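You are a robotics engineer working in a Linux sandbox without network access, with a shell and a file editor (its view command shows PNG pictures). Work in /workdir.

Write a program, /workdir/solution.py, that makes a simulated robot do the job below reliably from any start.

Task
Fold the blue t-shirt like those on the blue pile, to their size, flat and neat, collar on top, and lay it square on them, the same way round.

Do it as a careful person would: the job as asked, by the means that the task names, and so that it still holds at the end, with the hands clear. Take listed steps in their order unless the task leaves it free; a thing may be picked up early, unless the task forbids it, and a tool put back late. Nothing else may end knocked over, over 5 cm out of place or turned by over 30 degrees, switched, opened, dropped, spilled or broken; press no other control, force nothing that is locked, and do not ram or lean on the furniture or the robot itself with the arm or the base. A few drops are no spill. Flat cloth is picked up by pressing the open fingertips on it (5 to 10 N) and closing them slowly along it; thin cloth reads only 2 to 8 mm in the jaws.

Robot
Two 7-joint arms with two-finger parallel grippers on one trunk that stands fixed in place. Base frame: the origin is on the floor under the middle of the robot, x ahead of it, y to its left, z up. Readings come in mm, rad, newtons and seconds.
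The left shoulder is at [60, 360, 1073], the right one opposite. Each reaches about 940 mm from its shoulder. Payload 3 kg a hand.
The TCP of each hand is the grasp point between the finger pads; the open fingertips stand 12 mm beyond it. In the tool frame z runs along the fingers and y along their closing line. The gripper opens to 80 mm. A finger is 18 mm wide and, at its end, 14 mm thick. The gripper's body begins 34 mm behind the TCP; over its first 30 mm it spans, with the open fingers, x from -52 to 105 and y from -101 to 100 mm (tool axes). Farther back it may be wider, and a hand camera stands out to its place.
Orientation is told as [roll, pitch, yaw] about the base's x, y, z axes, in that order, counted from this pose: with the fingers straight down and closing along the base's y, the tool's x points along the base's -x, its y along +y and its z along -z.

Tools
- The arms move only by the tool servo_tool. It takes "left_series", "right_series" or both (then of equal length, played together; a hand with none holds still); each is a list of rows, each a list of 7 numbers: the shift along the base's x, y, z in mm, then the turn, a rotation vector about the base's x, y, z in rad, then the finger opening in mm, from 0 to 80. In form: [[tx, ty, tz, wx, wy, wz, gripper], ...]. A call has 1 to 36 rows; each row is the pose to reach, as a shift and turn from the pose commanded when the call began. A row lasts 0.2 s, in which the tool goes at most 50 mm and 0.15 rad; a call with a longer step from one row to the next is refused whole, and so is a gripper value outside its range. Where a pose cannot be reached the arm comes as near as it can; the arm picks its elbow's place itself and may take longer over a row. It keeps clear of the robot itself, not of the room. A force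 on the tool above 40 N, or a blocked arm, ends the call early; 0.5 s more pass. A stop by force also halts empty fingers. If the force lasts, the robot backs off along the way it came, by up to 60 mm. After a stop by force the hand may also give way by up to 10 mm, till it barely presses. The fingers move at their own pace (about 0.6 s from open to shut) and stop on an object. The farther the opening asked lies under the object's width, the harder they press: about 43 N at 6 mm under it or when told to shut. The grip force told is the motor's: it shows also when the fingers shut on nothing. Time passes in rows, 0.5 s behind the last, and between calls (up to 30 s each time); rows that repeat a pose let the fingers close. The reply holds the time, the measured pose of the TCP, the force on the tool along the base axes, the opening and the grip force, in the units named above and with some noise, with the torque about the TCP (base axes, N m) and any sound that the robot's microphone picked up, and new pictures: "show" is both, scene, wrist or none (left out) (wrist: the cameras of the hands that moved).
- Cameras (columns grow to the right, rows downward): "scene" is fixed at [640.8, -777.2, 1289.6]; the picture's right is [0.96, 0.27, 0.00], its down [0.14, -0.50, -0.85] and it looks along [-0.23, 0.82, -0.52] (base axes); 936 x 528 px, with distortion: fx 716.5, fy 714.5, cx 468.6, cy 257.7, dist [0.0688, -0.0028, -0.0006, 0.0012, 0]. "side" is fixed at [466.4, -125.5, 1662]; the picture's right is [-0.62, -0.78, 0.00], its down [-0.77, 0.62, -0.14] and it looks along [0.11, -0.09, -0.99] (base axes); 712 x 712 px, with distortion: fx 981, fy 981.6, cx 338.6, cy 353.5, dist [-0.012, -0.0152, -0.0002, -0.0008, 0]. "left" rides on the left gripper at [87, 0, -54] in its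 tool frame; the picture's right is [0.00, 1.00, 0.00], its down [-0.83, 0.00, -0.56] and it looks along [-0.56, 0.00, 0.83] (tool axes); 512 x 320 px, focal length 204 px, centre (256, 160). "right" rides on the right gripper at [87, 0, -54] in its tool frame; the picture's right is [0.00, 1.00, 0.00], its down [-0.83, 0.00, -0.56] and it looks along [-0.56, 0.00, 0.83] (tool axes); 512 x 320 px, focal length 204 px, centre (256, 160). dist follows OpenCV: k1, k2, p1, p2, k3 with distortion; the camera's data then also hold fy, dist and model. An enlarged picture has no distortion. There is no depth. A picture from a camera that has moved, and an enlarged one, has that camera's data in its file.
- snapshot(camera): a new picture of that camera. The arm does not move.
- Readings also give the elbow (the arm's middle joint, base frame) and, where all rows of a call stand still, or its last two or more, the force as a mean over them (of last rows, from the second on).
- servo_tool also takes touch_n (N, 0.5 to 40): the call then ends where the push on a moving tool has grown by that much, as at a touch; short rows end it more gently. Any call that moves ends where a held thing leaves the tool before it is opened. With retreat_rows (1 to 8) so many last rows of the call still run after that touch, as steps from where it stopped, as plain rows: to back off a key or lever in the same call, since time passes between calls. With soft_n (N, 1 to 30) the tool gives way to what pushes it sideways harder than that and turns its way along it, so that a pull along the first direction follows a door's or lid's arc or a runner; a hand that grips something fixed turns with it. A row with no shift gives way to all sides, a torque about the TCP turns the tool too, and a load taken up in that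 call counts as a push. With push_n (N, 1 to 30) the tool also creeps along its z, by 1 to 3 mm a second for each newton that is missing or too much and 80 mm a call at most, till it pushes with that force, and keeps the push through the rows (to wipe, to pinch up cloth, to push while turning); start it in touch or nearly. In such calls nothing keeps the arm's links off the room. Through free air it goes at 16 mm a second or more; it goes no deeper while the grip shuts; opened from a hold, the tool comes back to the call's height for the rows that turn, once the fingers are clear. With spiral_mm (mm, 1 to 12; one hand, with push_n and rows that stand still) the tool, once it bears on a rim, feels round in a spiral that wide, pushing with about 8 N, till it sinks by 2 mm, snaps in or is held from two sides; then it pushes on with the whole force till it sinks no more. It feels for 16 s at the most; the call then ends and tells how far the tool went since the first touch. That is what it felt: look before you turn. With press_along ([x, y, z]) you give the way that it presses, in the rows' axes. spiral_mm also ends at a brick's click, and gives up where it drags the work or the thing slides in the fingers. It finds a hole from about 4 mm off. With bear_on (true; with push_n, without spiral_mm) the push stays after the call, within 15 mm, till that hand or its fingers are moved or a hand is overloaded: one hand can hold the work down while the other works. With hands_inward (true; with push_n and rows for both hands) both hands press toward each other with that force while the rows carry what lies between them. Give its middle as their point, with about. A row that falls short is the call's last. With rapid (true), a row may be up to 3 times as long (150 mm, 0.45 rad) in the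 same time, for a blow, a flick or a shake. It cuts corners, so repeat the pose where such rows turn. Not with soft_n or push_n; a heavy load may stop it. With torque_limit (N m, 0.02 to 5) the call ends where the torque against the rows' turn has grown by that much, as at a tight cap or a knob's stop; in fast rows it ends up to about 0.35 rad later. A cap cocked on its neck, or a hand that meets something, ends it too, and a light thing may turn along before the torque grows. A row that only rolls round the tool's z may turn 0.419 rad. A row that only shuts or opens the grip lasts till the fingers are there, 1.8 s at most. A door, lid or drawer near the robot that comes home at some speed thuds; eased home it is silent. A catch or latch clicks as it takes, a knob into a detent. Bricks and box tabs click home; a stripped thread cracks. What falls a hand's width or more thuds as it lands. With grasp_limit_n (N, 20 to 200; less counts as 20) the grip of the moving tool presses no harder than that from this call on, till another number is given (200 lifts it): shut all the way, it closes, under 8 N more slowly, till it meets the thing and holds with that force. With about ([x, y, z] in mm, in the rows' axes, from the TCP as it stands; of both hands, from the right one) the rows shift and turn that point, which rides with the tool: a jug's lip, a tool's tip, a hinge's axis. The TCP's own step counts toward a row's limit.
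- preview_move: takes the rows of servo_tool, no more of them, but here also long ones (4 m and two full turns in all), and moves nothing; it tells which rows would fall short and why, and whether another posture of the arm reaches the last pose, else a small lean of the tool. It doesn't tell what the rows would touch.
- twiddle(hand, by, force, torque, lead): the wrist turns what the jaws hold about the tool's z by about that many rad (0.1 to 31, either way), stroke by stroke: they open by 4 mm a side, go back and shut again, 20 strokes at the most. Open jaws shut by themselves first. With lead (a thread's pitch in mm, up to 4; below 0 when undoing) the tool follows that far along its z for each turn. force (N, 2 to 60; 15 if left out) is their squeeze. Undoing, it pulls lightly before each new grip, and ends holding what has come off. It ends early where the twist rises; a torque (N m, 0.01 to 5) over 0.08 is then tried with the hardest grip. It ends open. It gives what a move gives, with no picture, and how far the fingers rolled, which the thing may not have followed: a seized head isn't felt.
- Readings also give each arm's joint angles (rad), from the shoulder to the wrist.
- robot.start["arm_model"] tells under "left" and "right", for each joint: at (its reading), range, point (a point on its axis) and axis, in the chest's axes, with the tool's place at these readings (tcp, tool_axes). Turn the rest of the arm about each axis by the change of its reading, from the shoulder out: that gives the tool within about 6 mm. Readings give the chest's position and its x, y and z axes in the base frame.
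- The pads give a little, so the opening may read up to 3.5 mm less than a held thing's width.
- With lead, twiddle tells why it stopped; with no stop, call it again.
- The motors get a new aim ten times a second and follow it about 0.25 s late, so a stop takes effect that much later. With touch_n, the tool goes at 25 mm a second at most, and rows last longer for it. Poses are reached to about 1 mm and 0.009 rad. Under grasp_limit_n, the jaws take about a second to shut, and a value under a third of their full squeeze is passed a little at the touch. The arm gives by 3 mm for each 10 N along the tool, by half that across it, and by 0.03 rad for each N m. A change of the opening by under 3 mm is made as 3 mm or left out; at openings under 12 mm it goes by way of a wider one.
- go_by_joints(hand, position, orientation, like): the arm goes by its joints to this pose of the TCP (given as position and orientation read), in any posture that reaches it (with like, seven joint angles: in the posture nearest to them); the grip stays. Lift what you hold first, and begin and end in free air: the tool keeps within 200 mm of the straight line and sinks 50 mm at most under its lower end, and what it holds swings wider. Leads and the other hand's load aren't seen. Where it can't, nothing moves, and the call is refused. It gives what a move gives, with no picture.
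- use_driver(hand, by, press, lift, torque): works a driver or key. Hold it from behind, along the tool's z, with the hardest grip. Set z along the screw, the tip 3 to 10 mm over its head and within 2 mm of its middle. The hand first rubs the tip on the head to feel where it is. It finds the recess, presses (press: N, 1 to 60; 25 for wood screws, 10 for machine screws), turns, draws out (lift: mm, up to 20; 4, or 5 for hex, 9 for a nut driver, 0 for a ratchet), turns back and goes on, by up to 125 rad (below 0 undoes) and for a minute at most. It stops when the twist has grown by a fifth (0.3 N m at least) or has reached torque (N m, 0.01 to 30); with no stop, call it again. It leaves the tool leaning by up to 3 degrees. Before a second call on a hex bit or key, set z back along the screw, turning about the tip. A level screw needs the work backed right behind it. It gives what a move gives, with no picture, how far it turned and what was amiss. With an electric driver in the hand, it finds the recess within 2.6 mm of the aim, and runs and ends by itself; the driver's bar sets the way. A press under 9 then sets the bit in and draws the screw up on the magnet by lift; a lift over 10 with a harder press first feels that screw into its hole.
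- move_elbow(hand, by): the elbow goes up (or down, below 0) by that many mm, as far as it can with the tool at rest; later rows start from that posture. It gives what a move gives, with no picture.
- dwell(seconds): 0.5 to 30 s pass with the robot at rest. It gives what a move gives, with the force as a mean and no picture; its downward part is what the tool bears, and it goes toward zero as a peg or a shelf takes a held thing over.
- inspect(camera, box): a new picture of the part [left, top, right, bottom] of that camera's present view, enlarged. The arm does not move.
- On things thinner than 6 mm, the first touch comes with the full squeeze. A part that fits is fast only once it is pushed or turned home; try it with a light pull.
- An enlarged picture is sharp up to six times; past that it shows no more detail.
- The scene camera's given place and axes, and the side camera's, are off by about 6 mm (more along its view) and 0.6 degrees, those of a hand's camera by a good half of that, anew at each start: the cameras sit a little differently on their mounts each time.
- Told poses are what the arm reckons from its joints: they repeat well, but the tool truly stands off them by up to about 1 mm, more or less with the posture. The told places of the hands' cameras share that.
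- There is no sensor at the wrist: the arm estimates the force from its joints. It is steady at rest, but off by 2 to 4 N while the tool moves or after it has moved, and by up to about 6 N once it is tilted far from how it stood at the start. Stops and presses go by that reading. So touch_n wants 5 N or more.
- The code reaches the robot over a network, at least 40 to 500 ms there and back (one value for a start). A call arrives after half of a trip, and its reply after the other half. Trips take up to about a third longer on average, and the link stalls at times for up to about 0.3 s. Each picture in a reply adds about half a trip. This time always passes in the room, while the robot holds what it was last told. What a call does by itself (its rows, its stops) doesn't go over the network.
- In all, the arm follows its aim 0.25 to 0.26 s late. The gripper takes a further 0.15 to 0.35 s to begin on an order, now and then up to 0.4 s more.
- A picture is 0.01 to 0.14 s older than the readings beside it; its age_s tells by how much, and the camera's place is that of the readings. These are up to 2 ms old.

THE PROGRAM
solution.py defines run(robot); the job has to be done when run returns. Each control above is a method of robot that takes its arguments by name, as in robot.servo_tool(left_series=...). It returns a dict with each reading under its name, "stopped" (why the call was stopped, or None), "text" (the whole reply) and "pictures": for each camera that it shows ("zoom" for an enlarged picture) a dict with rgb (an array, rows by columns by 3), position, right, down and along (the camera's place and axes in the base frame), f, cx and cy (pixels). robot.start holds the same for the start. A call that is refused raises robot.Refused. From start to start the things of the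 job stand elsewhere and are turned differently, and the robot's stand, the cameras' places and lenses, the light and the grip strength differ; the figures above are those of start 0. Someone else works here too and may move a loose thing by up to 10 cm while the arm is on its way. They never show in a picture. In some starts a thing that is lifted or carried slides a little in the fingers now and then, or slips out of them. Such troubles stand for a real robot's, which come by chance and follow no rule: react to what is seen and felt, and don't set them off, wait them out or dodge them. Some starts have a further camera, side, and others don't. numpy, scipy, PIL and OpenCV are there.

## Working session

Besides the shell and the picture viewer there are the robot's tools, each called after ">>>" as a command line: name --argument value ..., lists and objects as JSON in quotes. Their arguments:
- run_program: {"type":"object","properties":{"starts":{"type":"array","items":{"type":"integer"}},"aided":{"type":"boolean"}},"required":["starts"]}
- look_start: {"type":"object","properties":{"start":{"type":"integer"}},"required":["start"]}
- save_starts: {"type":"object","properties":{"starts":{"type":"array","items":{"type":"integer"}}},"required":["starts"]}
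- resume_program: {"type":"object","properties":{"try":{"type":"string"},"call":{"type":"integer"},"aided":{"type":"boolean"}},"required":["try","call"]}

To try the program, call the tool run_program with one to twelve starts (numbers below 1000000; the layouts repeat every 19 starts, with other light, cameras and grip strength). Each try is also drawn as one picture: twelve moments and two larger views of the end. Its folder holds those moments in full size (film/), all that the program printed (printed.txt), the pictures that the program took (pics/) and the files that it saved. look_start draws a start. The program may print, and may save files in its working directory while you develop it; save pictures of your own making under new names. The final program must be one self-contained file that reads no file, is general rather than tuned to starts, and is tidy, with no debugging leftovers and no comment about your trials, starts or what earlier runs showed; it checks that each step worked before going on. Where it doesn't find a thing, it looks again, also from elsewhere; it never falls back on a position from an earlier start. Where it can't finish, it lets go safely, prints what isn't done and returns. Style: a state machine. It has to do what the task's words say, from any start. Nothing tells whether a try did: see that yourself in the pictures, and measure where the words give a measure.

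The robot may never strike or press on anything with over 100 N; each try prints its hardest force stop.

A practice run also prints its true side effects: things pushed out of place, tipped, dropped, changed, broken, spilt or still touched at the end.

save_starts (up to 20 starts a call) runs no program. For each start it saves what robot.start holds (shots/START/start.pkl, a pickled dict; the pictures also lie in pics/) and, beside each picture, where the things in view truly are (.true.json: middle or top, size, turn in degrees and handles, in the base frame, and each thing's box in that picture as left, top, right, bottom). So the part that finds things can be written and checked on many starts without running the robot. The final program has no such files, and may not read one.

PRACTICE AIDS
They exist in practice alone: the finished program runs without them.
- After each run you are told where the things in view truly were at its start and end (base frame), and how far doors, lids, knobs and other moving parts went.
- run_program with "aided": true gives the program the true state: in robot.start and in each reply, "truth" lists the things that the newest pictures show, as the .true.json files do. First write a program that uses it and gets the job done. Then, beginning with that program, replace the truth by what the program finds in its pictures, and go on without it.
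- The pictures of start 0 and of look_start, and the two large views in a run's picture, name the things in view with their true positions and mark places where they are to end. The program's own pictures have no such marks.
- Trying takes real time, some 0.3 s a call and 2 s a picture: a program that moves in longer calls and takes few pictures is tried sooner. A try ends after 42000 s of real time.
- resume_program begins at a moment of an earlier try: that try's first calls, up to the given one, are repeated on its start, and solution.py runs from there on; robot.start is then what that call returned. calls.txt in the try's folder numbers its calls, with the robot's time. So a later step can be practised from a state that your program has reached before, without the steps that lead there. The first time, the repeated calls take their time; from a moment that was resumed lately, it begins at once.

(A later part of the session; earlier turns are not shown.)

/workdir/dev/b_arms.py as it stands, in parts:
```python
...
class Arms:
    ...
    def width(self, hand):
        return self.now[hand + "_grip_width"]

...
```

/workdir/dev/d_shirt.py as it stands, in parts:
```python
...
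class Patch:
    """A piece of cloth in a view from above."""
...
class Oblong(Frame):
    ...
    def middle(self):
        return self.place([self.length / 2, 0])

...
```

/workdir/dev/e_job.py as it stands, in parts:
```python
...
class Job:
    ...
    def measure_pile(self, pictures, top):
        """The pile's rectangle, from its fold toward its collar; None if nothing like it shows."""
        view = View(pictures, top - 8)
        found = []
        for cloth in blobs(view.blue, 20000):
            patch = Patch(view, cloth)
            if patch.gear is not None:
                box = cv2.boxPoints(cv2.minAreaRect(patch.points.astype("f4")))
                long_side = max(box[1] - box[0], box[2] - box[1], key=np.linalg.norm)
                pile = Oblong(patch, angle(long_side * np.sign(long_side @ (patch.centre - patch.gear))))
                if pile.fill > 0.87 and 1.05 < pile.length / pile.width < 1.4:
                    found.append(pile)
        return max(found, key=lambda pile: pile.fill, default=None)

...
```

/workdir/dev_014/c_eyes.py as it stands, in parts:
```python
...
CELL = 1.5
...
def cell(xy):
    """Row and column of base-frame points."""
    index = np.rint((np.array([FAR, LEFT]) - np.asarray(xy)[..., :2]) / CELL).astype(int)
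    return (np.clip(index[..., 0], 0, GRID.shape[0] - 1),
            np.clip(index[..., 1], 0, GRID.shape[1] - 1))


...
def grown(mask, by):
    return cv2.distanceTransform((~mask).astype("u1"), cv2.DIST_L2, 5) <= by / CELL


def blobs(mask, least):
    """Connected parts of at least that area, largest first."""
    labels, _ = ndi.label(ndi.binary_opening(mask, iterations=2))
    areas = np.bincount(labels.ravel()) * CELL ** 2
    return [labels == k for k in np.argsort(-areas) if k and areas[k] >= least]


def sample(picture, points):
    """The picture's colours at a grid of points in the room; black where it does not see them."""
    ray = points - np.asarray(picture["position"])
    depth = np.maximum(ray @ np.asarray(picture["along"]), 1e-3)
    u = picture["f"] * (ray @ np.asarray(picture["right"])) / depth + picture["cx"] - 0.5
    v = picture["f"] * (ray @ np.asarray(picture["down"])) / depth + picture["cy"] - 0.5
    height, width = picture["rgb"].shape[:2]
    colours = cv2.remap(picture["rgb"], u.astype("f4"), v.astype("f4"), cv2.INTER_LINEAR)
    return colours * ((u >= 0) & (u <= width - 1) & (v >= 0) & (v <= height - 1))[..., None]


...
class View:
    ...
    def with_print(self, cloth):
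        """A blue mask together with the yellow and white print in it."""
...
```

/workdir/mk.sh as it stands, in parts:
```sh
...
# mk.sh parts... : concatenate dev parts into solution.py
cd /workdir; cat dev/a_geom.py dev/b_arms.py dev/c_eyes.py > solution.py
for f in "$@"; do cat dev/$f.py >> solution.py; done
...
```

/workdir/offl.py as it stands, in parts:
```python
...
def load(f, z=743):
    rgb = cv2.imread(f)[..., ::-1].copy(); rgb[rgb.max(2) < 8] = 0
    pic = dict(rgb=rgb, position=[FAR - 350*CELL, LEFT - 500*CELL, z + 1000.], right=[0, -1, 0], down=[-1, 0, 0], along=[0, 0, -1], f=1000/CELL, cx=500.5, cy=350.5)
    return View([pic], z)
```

View /workdir/v/a.jpg

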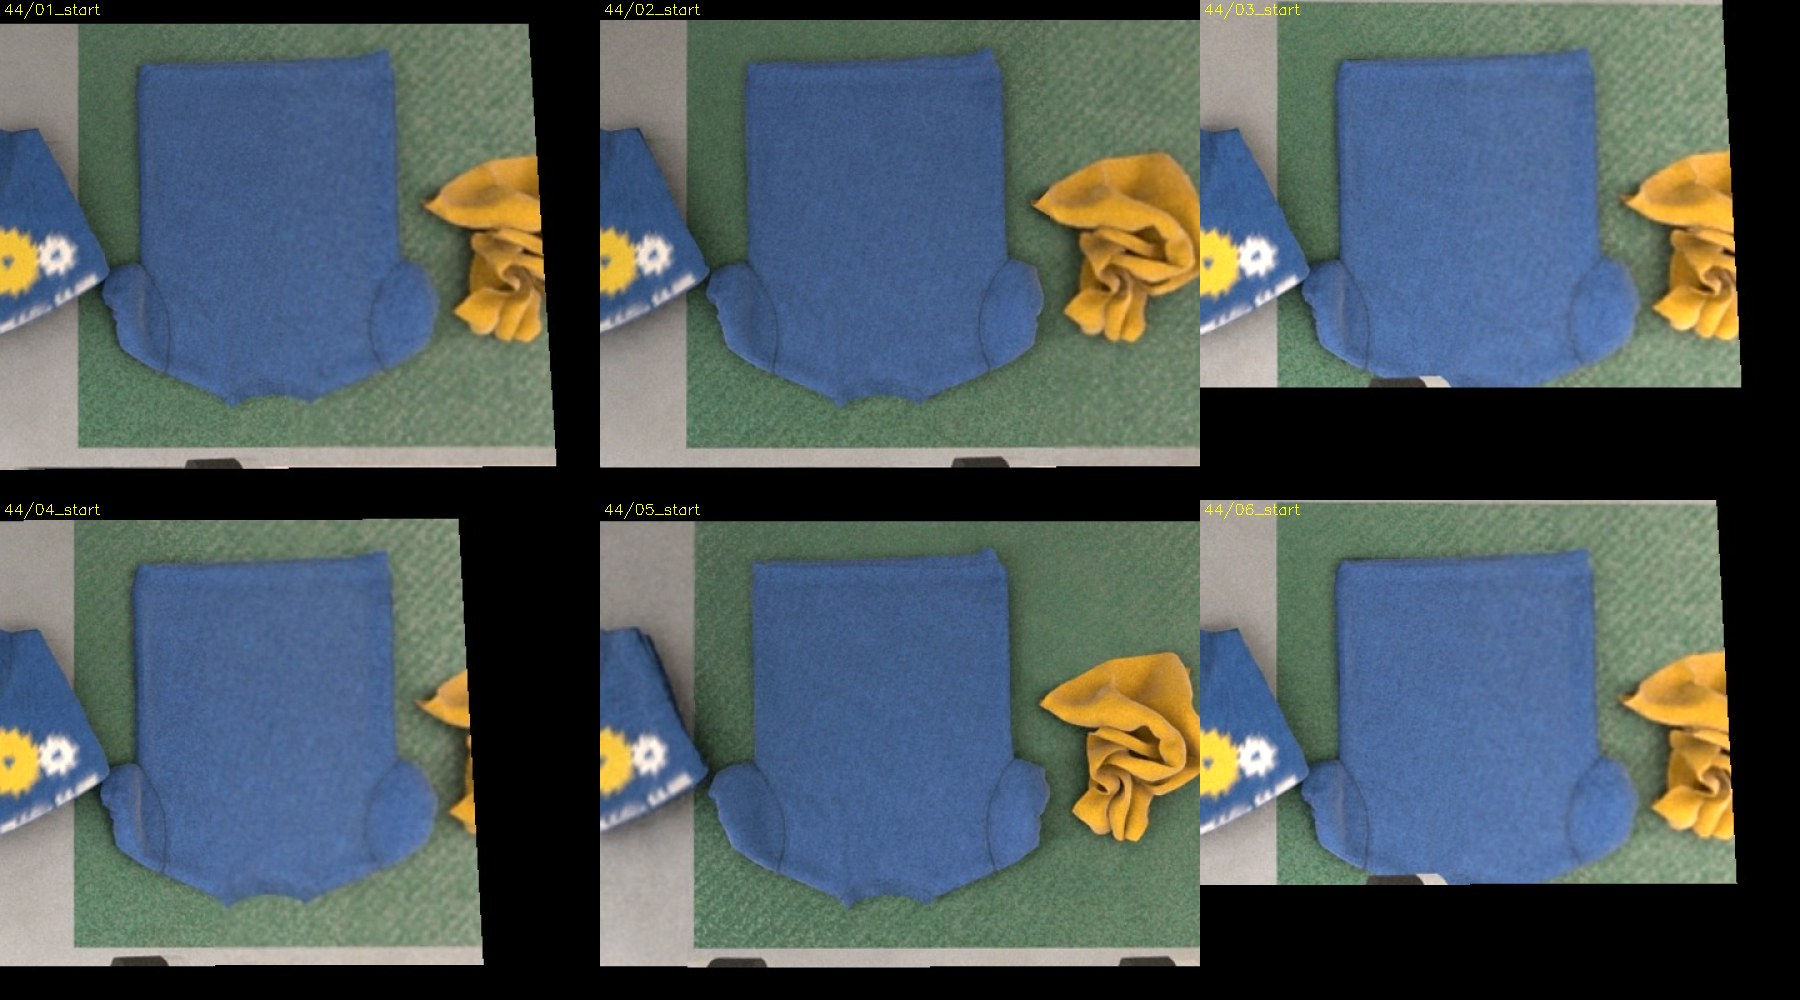

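```bash
cd /workdir; python3 - <<'E'
import re
p='dev/c_eyes.py'; s=open(p).read()
s=s.replace('''def sample(picture, points):''','''def lobes(mask, neck):
    """The parts of a mask that are joined by less than that width."""
    cores, count = ndi.label(~grown(~mask, neck / 2))
    nearest = ndi.distance_transform_edt(cores == 0, return_distances=False, return_indices=True)
    return [mask & (cores[tuple(nearest)] == k) for k in range(1, count + 1)]


def sample(picture, points):''')
open(p,'w').write(s)
p='dev/e_job.py'; s=open(p).read()
s=s.replace('''        for cloth in blobs(view.blue, 20000):
            patch = Patch(view, cloth)
            if patch.gear''','''        parts = [part for cloth in blobs(view.blue, 20000) for part in lobes(view.with_print(cloth), 70)]
        for cloth in (blob for part in parts for blob in blobs(part & view.blue, 15000)):
            patch = Patch(view, cloth)
            if patch.gear''')
open(p,'w').write(s)
E
cat offl.py; cat mk.sh; cat summ.sh; cat tops.py
```

```text
# offline helpers: load the program's parts and rebuild Views from saved top views
import sys, glob, re, cv2, numpy as np
src = ''.join(open('/workdir/dev/%s.py' % n).read() for n in ('a_geom', 'b_arms', 'c_eyes', 'd_shirt', 'e_job', 'f_fold'))
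exec(src)
def load(f, z=743):
    rgb = cv2.imread(f)[..., ::-1].copy(); rgb[rgb.max(2) < 8] = 0
    pic = dict(rgb=rgb, position=[FAR - 350*CELL, LEFT - 500*CELL, z + 1000.], right=[0, -1, 0], down=[-1, 0, 0], along=[0, 0, -1], f=1000/CELL, cx=500.5, cy=350.5)
    return View([pic], z)
#!/bin/sh
# mk.sh parts... : concatenate dev parts into solution.py
cd /workdir; cat dev/a_geom.py dev/b_arms.py dev/c_eyes.py > solution.py
for f in "$@"; do cat dev/$f.py >> solution.py; done
python3 -m py_compile solution.py
#!/bin/sh
# summ.sh RUN : one line of states per start
for d in /workdir/runs/$1_*; do echo "$(basename $d | cut -d_ -f2) $(grep -E '^\[|REPORT|Error' $d/log.txt | sed -E 's/^\[[^]]*\] //; s/hang_by_corner/HC/; s/draw_out/ro/; s/take_tail/tt/; s/spread/SP/; s/assess/a/; s/lay_by_hem/HEM/; s/lay_sideways/SIDE/; s/survey|find_pile//; s/fold_sides/FS/; s/fold_in_half/FH/; s/put_on_pile/PUT/' | tr '\n' ' ') $(grep '^\[' $d/log.txt | tail -1 | cut -d']' -f1)]"; grep '!!' $d/log.txt | cut -c1-170 | head -${2:-3}; done
import sys,glob,cv2,numpy as np,os
# tops.py width ncols files...: crops of top views round the mat (placed by the try's first look)
def box(f):
    im=cv2.imread(sorted(glob.glob(os.path.dirname(f)+'/top_0[1-4]_start*') or [f])[-1]); g=cv2.GaussianBlur(im,(0,0),1).astype(float)+3
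    gr=(g[...,1]/g[...,0]>1.05)&(g[...,1]/g[...,2]>1.15)
    gr=cv2.morphologyEx(gr.astype('u1'),cv2.MORPH_OPEN,np.ones((9,9),'u1'))
    r,c=np.nonzero(gr); return int(np.percentile(r,99.5))+45,int(np.percentile(c,0.5))
def crop(f,S=int(os.environ.get('S',480)),H=int(os.environ.get('H',400)),L=int(os.environ.get('L',60))):
    r1,c0=box(f); c0-=L; im=cv2.copyMakeBorder(cv2.imread(f),300,300,300,300,0)
    im=im[r1-H+300:r1+300,c0+300:c0+S+300]; return cv2.convertScaleAbs(im,alpha=min(2,95/max(1,np.median(im))))
w=int(sys.argv[1]); nc=int(sys.argv[2]); fs=sys.argv[3:]
ims=[crop(f) for f in fs]; h=int(w*ims[0].shape[0]/ims[0].shape[1]); nr=(len(fs)+nc-1)//nc; M=np.zeros((nr*h,nc*w,3),'u1')
for k,f in enumerate(fs):
    t=cv2.resize(ims[k],(w,h),interpolation=cv2.INTER_AREA); cv2.putText(t,f.split('start',1)[1].replace('top_','')[:-4][:16],(3,14),0,.5,(0,255,255),1)
    M[k//nc*h:k//nc*h+h,k%nc*w:k%nc*w+w]=t
cv2.imwrite('v/a.jpg',M,[1,88])
```

```bash
cd /workdir; cat > /tmp/t.py <<'E'
exec(open('/workdir/offl.py').read())
class J(Job):
    def __init__(s): pass
import time
_V=View
for f in sorted(glob.glob('runs/018_start44/top_0*'))+sorted(glob.glob('runs/016_start*/top_02_start.jpg')):
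    v=load(f,771); View=lambda p,z: v
    t=time.time(); p=J().measure_pile(None,779); View=_V
    print(f, p and (p.middle().round(), round(np.degrees(p.direction),1), round(p.width), round(p.length), round(p.fill,2)), round(time.time()-t,1))
E
python3 /tmp/t.py; ./mk.sh d_shirt e_job f_fold x_dev y_hooks z_exp
```

```text
runs/018_start44/top_01_start.jpg (array([585., 278.]), np.float64(28.0), 183, 213, np.float64(0.95)) 0.2
runs/018_start44/top_02_start.jpg (array([586., 280.]), np.float64(28.2), 183, 212, np.float64(0.94)) 0.2
runs/018_start44/top_03_start.jpg (array([586., 279.]), np.float64(28.1), 182, 215, np.float64(0.95)) 0.2
runs/018_start44/top_04_start.jpg (array([585., 279.]), np.float64(27.7), 185, 211, np.float64(0.96)) 0.2
runs/018_start44/top_05_start.jpg (array([584., 281.]), np.float64(27.4), 191, 216, np.float64(0.92)) 0.2
runs/018_start44/top_06_start.jpg (array([586., 279.]), np.float64(28.2), 182, 215, np.float64(0.95)) 0.2
runs/016_start38/top_02_start.jpg (array([736.,  38.]), np.float64(2.1), 179, 211, np.float64(0.95)) 0.2
runs/016_start39/top_02_start.jpg (array([611., 155.]), np.float64(16.2), 181, 213, np.float64(0.95)) 0.2
runs/016_start40/top_02_start.jpg (array([689., 256.]), np.float64(-21.2), 177, 208, np.float64(0.95)) 0.2
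runs/016_start41/top_02_start.jpg (array([496.,  60.]), np.float64(-0.7), 178, 211, np.float64(0.95)) 0.2
runs/016_start43/top_02_start.jpg (array([520., 128.]), np.float64(-19.9), 180, 215, np.float64(0.95)) 0.2
runs/016_start44/top_02_start.jpg (array([585., 279.]), np.float64(27.8), 181, 214, np.float64(0.95)) 0.2
runs/016_start47/top_02_start.jpg (array([633., 298.]), np.float64(26.5), 177, 209, np.float64(0.96)) 0.2
runs/016_start48/top_02_start.jpg (array([735., 147.]), np.float64(-27.8), 180, 214, np.float64(0.95)) 0.2
runs/016_start50/top_02_start.jpg (array([746., 160.]), np.float64(24.5), 180, 212, np.float64(0.95)) 0.2
runs/016_start52/top_02_start.jpg (array([394., 326.]), np.float64(-8.2), 180, 213, np.float64(0.95)) 0.2
runs/016_start54/top_02_start.jpg (array([536., -13.]), np.float64(-22.4), 184, 217, np.float64(0.95)) 0.2
runs/016_start56/top_02_start.jpg (array([487., 289.]), np.float64(-4.8), 178, 211, np.float64(0.95)) 0.2
```

>>> resume_program --try "016_start44" --call 69 --aided true

```text
start 44: the program ran to its end; ended at 541 s after 100 calls; force stops 0; side effects: none; picture: runs/019_start44/film.png
truly, at the start (base frame, mm): blue t-shirt middle [505.0, 0.0, 762.0], its own corners (two of the hem, then the upper outer ends) [[450.0, -8.0, 743.0], [510.0, 4.0, 742.0], [519.0, -69.0, 741.0], [495.0, 122.0, 741.0]], the middle of its top edge [559.0, 20.0, 742.0], 22% lying open; folded blue t-shirt middle [579.0, 271.0, 771.0], turned -62.0 degrees; yellow cloth middle [555.0, -367.0, 761.0], its own corners [[490.0, -306.0, 741.0], [444.0, -368.0, 761.0], [662.0, -444.0, 743.0], [601.0, -256.0, 743.0]], 24% lying open; folded blue t-shirt middle [585.0, 275.0, 750.0], turned -64.0 degrees; wing strut middle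 [640.0, 475.0, 792.0], turned -90.0 degrees; blue pilot middle [528.0, 472.0, 758.0], turned -90.0 degrees; wing strut middle [640.0, 513.0, 792.0], turned -90.0 degrees
truly, at the end (base frame, mm): blue t-shirt middle [570.0, 270.0, 794.0], its own corners (two of the hem, then the upper outer ends) [[635.0, 353.0, 790.0], [648.0, 283.0, 790.0], [601.0, 267.0, 787.0], [512.0, 325.0, 792.0]], the middle of its top edge [660.0, 320.0, 788.0], 29% lying open; brass sleeve middle [528.0, 582.0, 762.0], turned -90.0 degrees; brass sleeve middle [528.0, 532.0, 762.0], turned -90.0 degrees; wing thumb nut middle [458.0, 582.0, 746.0], turned -90.0 degrees; red tail fin middle [378.0, 562.0, 768.0], turned -82.0 degrees; wing strut middle [640.0, 589.0, 792.0], turned -90.0 degrees; wooden propeller middle [594.0, 532.0, 768.0], turned -90.0 degrees; wing strut middle [640.0, 551.0, 792.0], turned -90.0 degrees; wing thumb nut middle [458.0, 522.0, 746.0], turned -90.0 degrees; black engine middle [353.0, 682.0, 757.0], turned -96.0 degrees; wing strut middle [640.0, 513.0, 792.0], turned -90.0 degrees; red pilot middle [388.0, 472.0, 758.0], turned -90.0 degrees; blue pilot middle [528.0, 472.0, 758.0], turned -90.0 degrees; biplane fuselage middle [518.0, 777.0, 812.0], turned -90.0 degrees; wing strut middle [640.0, 475.0, 792.0], turned -90.0 degrees
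```

>>> resume_program --try "016_start52" --call 82 --aided true

```text
start 52: the program ran to its end; ended at 479 s after 101 calls; force stops 0; side effects: none; picture: runs/020_start52/film.png
truly, at the start (base frame, mm): blue t-shirt middle [475.0, 61.0, 762.0], its own corners (two of the hem, then the upper outer ends) [[426.0, 36.0, 743.0], [479.0, 67.0, 742.0], [511.0, 1.0, 741.0], [426.0, 174.0, 741.0]], the middle of its top edge [519.0, 98.0, 742.0], 22% lying open; yellow cloth middle [505.0, -317.0, 761.0], its own corners [[440.0, -256.0, 741.0], [394.0, -318.0, 761.0], [612.0, -394.0, 743.0], [551.0, -205.0, 743.0]], 24% lying open; folded blue t-shirt middle [386.0, 326.0, 771.0], turned -98.0 degrees; folded blue t-shirt middle [396.0, 322.0, 750.0], turned -101.0 degrees; wing strut middle [590.0, 525.0, 792.0], turned -90.0 degrees; blue pilot middle [478.0, 522.0, 758.0], turned -90.0 degrees
truly, at the end (base frame, mm): blue t-shirt middle [384.0, 329.0, 796.0], its own corners (two of the hem, then the upper outer ends) [[477.0, 333.0, 805.0], [415.0, 224.0, 801.0], [421.0, 296.0, 787.0], [354.0, 406.0, 800.0]], the middle of its top edge [492.0, 331.0, 803.0], 27% lying open; wing strut middle [590.0, 601.0, 792.0], turned -90.0 degrees; wooden propeller middle [544.0, 582.0, 768.0], turned -90.0 degrees; wing strut middle [590.0, 563.0, 792.0], turned -90.0 degrees; wing strut middle [590.0, 639.0, 792.0], turned -90.0 degrees; brass sleeve middle [478.0, 582.0, 762.0], turned -90.0 degrees; brass sleeve middle [478.0, 632.0, 762.0], turned -90.0 degrees; wing strut middle [590.0, 525.0, 792.0], turned -90.0 degrees; blue pilot middle [478.0, 522.0, 758.0], turned -90.0 degrees; wing thumb nut middle [408.0, 572.0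, 746.0], turned -90.0 degrees; wing thumb nut middle [408.0, 632.0, 746.0], turned -90.0 degrees; red tail fin middle [328.0, 612.0, 768.0], turned -82.0 degrees; red pilot middle [338.0, 522.0, 758.0], turned -90.0 degrees; strut block middle [568.0, 582.0, 755.0], turned -90.0 degrees
```

```bash
cd /workdir; for d in runs/019* runs/020*; do stat -c '%y %n' $d/solution.py $d/log.txt; cat $d/log.txt; done
```

```text
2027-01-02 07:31:15.839411227 +0000 runs/019_start44/solution.py
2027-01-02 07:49:43.650295514 +0000 runs/019_start44/log.txt
[1/223 #0] survey
   elbow right [ 0.7 -1.  -0.1  2.6 -0.4  1.1 -2.5]
[14/244 #8] find_pile
   pile ([585, 278], '-62.1', [182, 213], '0.95') top 779 table 739 edge 290
   pile ([586, 279], '-62.0', [182, 215], '0.95') top 778 table 739 edge 290
[30/266 #19] assess
   look 3 area 144 gear None ([[786, 104, 748], [796, -191, 755], [489, -224, 741], [491, 115, 741], [376, -62, 745]], 0.93, 772.0)
   hem [[794, 109], [817, -192]] iou 0.94 [365, -59] 0.02 ne+0:1.0 sl+1:0.6 sh+1:1.0 he+1:1.0 sl-1:0.4 sh-1:1.0 he-1:0.6
[36/271 #23] lay_by_hem
   pinch {'l': ([778, 92, 755], 3.3, [-1.5, 0.0, -0.0], 0.0), 'r': ([795, -184, 754], 2.7, [1.6, -0.0, 0.0], -0.0)}
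   spot [362, -51] 0.00
[168/309 #32] assess
   let go {'r': ([772, -193, 761], 2.7), 'l': ([772, 91, 761], 3.3)}
   look 4 area 144 gear None ([[785, 105, 746], [785, -199, 755], [467, -212, 741], [481, 112, 741], [371, -47, 743]], 0.94, 766.0)
   hem [[791, 109], [796, -200]] iou 0.93 [362, -47] -0.01 ne+0:1.0 sl+1:0.4 sh+1:1.0 he+1:1.0 sl-1:0.5 sh-1:0.9 he-1:0.9
[184/316 #37] fold_sides
   P along 400
   P cone 20
   pinch {'l': ([761, 96, 754], 5.4, [-3.2, -0.0, 0.0], 0.1)}
   let go {'l': ([740, -8, 764], 2.4)}
   P along 370
   P cone 15
   pinch {'r': ([730, -198, 754], 4.2, [3.1, -0.0, 0.0], -0.2)}
   let go {'r': ([717, -95, 764], 2.1)}
[335/369 #49] fold_sleeves
   look 5 area 116 gear None ([[760, -29, 755], [773, -77, 752], [484, -199, 741], [489, 109, 741], [375, -50, 742]], 0.75, 770.0)
   elbow right [-0.2 -0.4 -0.4  2.2 -0.1  1.3 -2.3]
   pinch {'l': ([483, 137, 756], 5.1, [-3.2, -0.0, 0.0], 0.1)}
   let go {'l': ([481, -44, 764], 2.7)}
   pinch {'l': ([474, -222, 757], 6.0, [-3.2, 0.2, -0.0], 0.0)}
   let go {'l': ([476, -65, 764], 3.6)}
[617/433 #66] fold_in_half
   elbow right [ 0.7 -0.6  0.2  2.4 -0.4  1.  -2.1]
   look 6 area 80 gear None ([[759, -33, 752], [771, -77, 753], [480, -96, 756], [492, 7, 755], [375, -50, 742]], 0.53, 775.0)
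   pinch {'l': ([396, 30, 756], 2.4, [-1.6, -0.0, -0.3], 0.5), 'r': ([391, -128, 757], 3.6, [1.5, 0.0, 0.3], -0.4)}
   let go {'l': ([764, 30, 777], 2.4), 'r': ([763, -131, 777], 3.6)}
[797/476 #78] put_on_pile
   elbow right [-0.  -0.4 -0.5  2.2 -0.2  1.3 -2.3]
   pile ([586, 279], '-62.3', [182, 216], '0.95') top 778 table 739 edge 290
   look 8 area 39 gear [673, -37] ([[753, -29, 748], [765, -77, 749], [715, -57, 745], [654, 29, 763], [792, -51, 748]], 0.28, 783.0)
   !! #92 stopped in row 6 (right hand): the held thing left the tool; the commanded pose is now the measured one
   pinch {'l': ([616, 28, 762], 8.4, [-1.6, 0.0, -0.3], 0.2), 'r': ([617, -133, 762], 12.9, [1.6, -0.0, 0.3], 0.2)}
   let go {'l': ([467, 311, 804], 7.8), 'r': ([545, 163, 804], 9.0)}
[1100/528 #95] check
   truth [[635, 353, 790], [648, 283, 790], [601, 267, 787], [512, 325, 792], [660, 320, 788]] {'centre': [570.0, 270.0, 794.0], 'corners': [[452.0, 320.0, 794.0], [544.0, 137.0, 793.0], [700.0, 221.0, 796.0], [619.0, 408.0, 790.0]], 'top_z': 819.0, 'lies_open': 0.29}
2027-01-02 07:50:25.839841921 +0000 runs/020_start52/solution.py
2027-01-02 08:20:09.227241238 +0000 runs/020_start52/log.txt
[823/219 #0] survey
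[833/234 #7] find_pile
   elbow right [-0.1 -0.4 -0.4  2.2 -0.2  1.3 -2.3]
   pile ([394, 326], '-98.1', [181, 216], '0.95') top 779 table 739 edge 242
   pile ([395, 325], '-98.1', [180, 215], '0.95') top 783 table 739 edge 242
[844/251 #19] assess
   elbow right [ 1.  -0.5  0.1  2.3 -0.5  1.1 -1.9]
   look 3 area 139 gear None ([[800, 122, 742], [792, -197, 750], [484, -172, 741], [489, 138, 741], [389, 7, 742]], 0.91, 768.0)
   hem [[805, 116], [793, -198]] iou 0.94 [375, -1] -0.09 ne+0:0.9 sl+1:0.4 sh+1:1.0 he+1:0.9 sl-1:0.4 sh-1:1.0 he-1:1.0
[849/258 #24] lay_by_hem
   pinch {'l': ([788, 101, 755], 7.9, [-1.6, -0.0, -0.0], -0.0), 'r': ([775, -182, 755], 3.1, [1.5, 0.0, 0.0], -0.2)}
   spot [362, -20] 0.00
[1018/295 #33] assess
   let go {'l': ([772, 122, 761], 7.4), 'r': ([772, -162, 761], 3.1)}
   look 4 area 138 gear None ([[776, 144, 743], [797, -170, 745], [484, -169, 741], [484, 143, 741], [381, 5, 742]], 0.91, 767.0)
   hem [[783, 140], [797, -170]] iou 0.94 [366, -7] -0.02 ne+0:0.9 sl+1:0.3 sh+1:1.0 he+1:0.9 sl-1:0.4 sh-1:1.0 he-1:1.0
[1034/302 #38] fold_sides
   P along 400
   P cone 20
   elbow right [-0.1 -0.4 -0.4  2.2 -0.2  1.3 -2.3]
   pinch {'l': ([766, 127, 755], 2.5, [-3.2, -0.0, 0.0], 0.1)}
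   let go {'l': ([742, 27, 764], 2.5)}
   P along 370
   P cone 15
   pinch {'r': ([732, -162, 755], 2.0, [3.1, -0.0, 0.0], -0.0)}
   let go {'r': ([720, -57, 764], 2.0)}
[1175/346 #51] fold_sleeves
   look 5 area 109 gear None ([[745, 21, 765], [728, -113, 756], [502, -156, 741], [488, 140, 741], [385, 2, 742]], 0.72, 774.0)
   pinch {'l': ([482, 176, 757], 3.6, [-3.2, -0.0, 0.0], 0.0)}
   let go {'l': ([479, -7, 764], 3.6)}
   pinch {'l': ([477, -174, 756], 2.5, [-3.2, -0.0, 0.0], 0.1)}
   let go {'l': ([481, -34, 764], 2.5)}
[1329/384 #67] fold_in_half
   look 6 area 76 gear None ([[749, 18, 763], [724, -115, 755], [495, -57, 761], [473, 35, 750], [385, 8, 742]], 0.51, 779.0)
   pinch {'l': ([394, 62, 758], 1.8, [-1.5, 0.0, -0.3], 0.6), 'r': ([406, -91, 758], 2.9, [1.6, -0.0, 0.3], 0.6)}
   let go {'l': ([778, 62, 777], 1.6), 'r': ([775, -96, 777], 2.9)}
[1471/421 #78] put_on_pile
   pile ([394, 326], '-98.1', [180, 213], '0.96') top 783 table 739 edge 242
   elbow right [ 0.5 -0.5  0.4  2.3 -0.3  1.  -2.1]
   look 8 area 35 gear [673, 8] ([[741, 14, 754], [722, -118, 760], [732, -41, 745], [648, 56, 769], [793, 7, 750]], 0.27, 787.0)
   pinch {'l': ([621, 60, 763], 8.1, [-1.5, 0.0, -0.3], 0.2), 'r': ([628, -97, 760], 7.9, [1.6, -0.0, 0.3], 0.2)}
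   let go {'l': ([330, 419, 809], 7.6), 'r': ([306, 254, 809], 7.7)}
[1778/469 #95] check
   elbow right [-0.1 -0.4 -0.4  2.2 -0.2  1.3 -2.3]
   truth [[477, 333, 805], [415, 224, 801], [421, 296, 787], [354, 406, 800], [492, 331, 803]] {'centre': [384.0, 329.0, 796.0], 'corners': [[282.0, 246.0, 800.0], [463.0, 223.0, 804.0], [491.0, 409.0, 805.0], [313.0, 429.0, 801.0]], 'top_z': 819.0, 'lies_open': 0.27}
```

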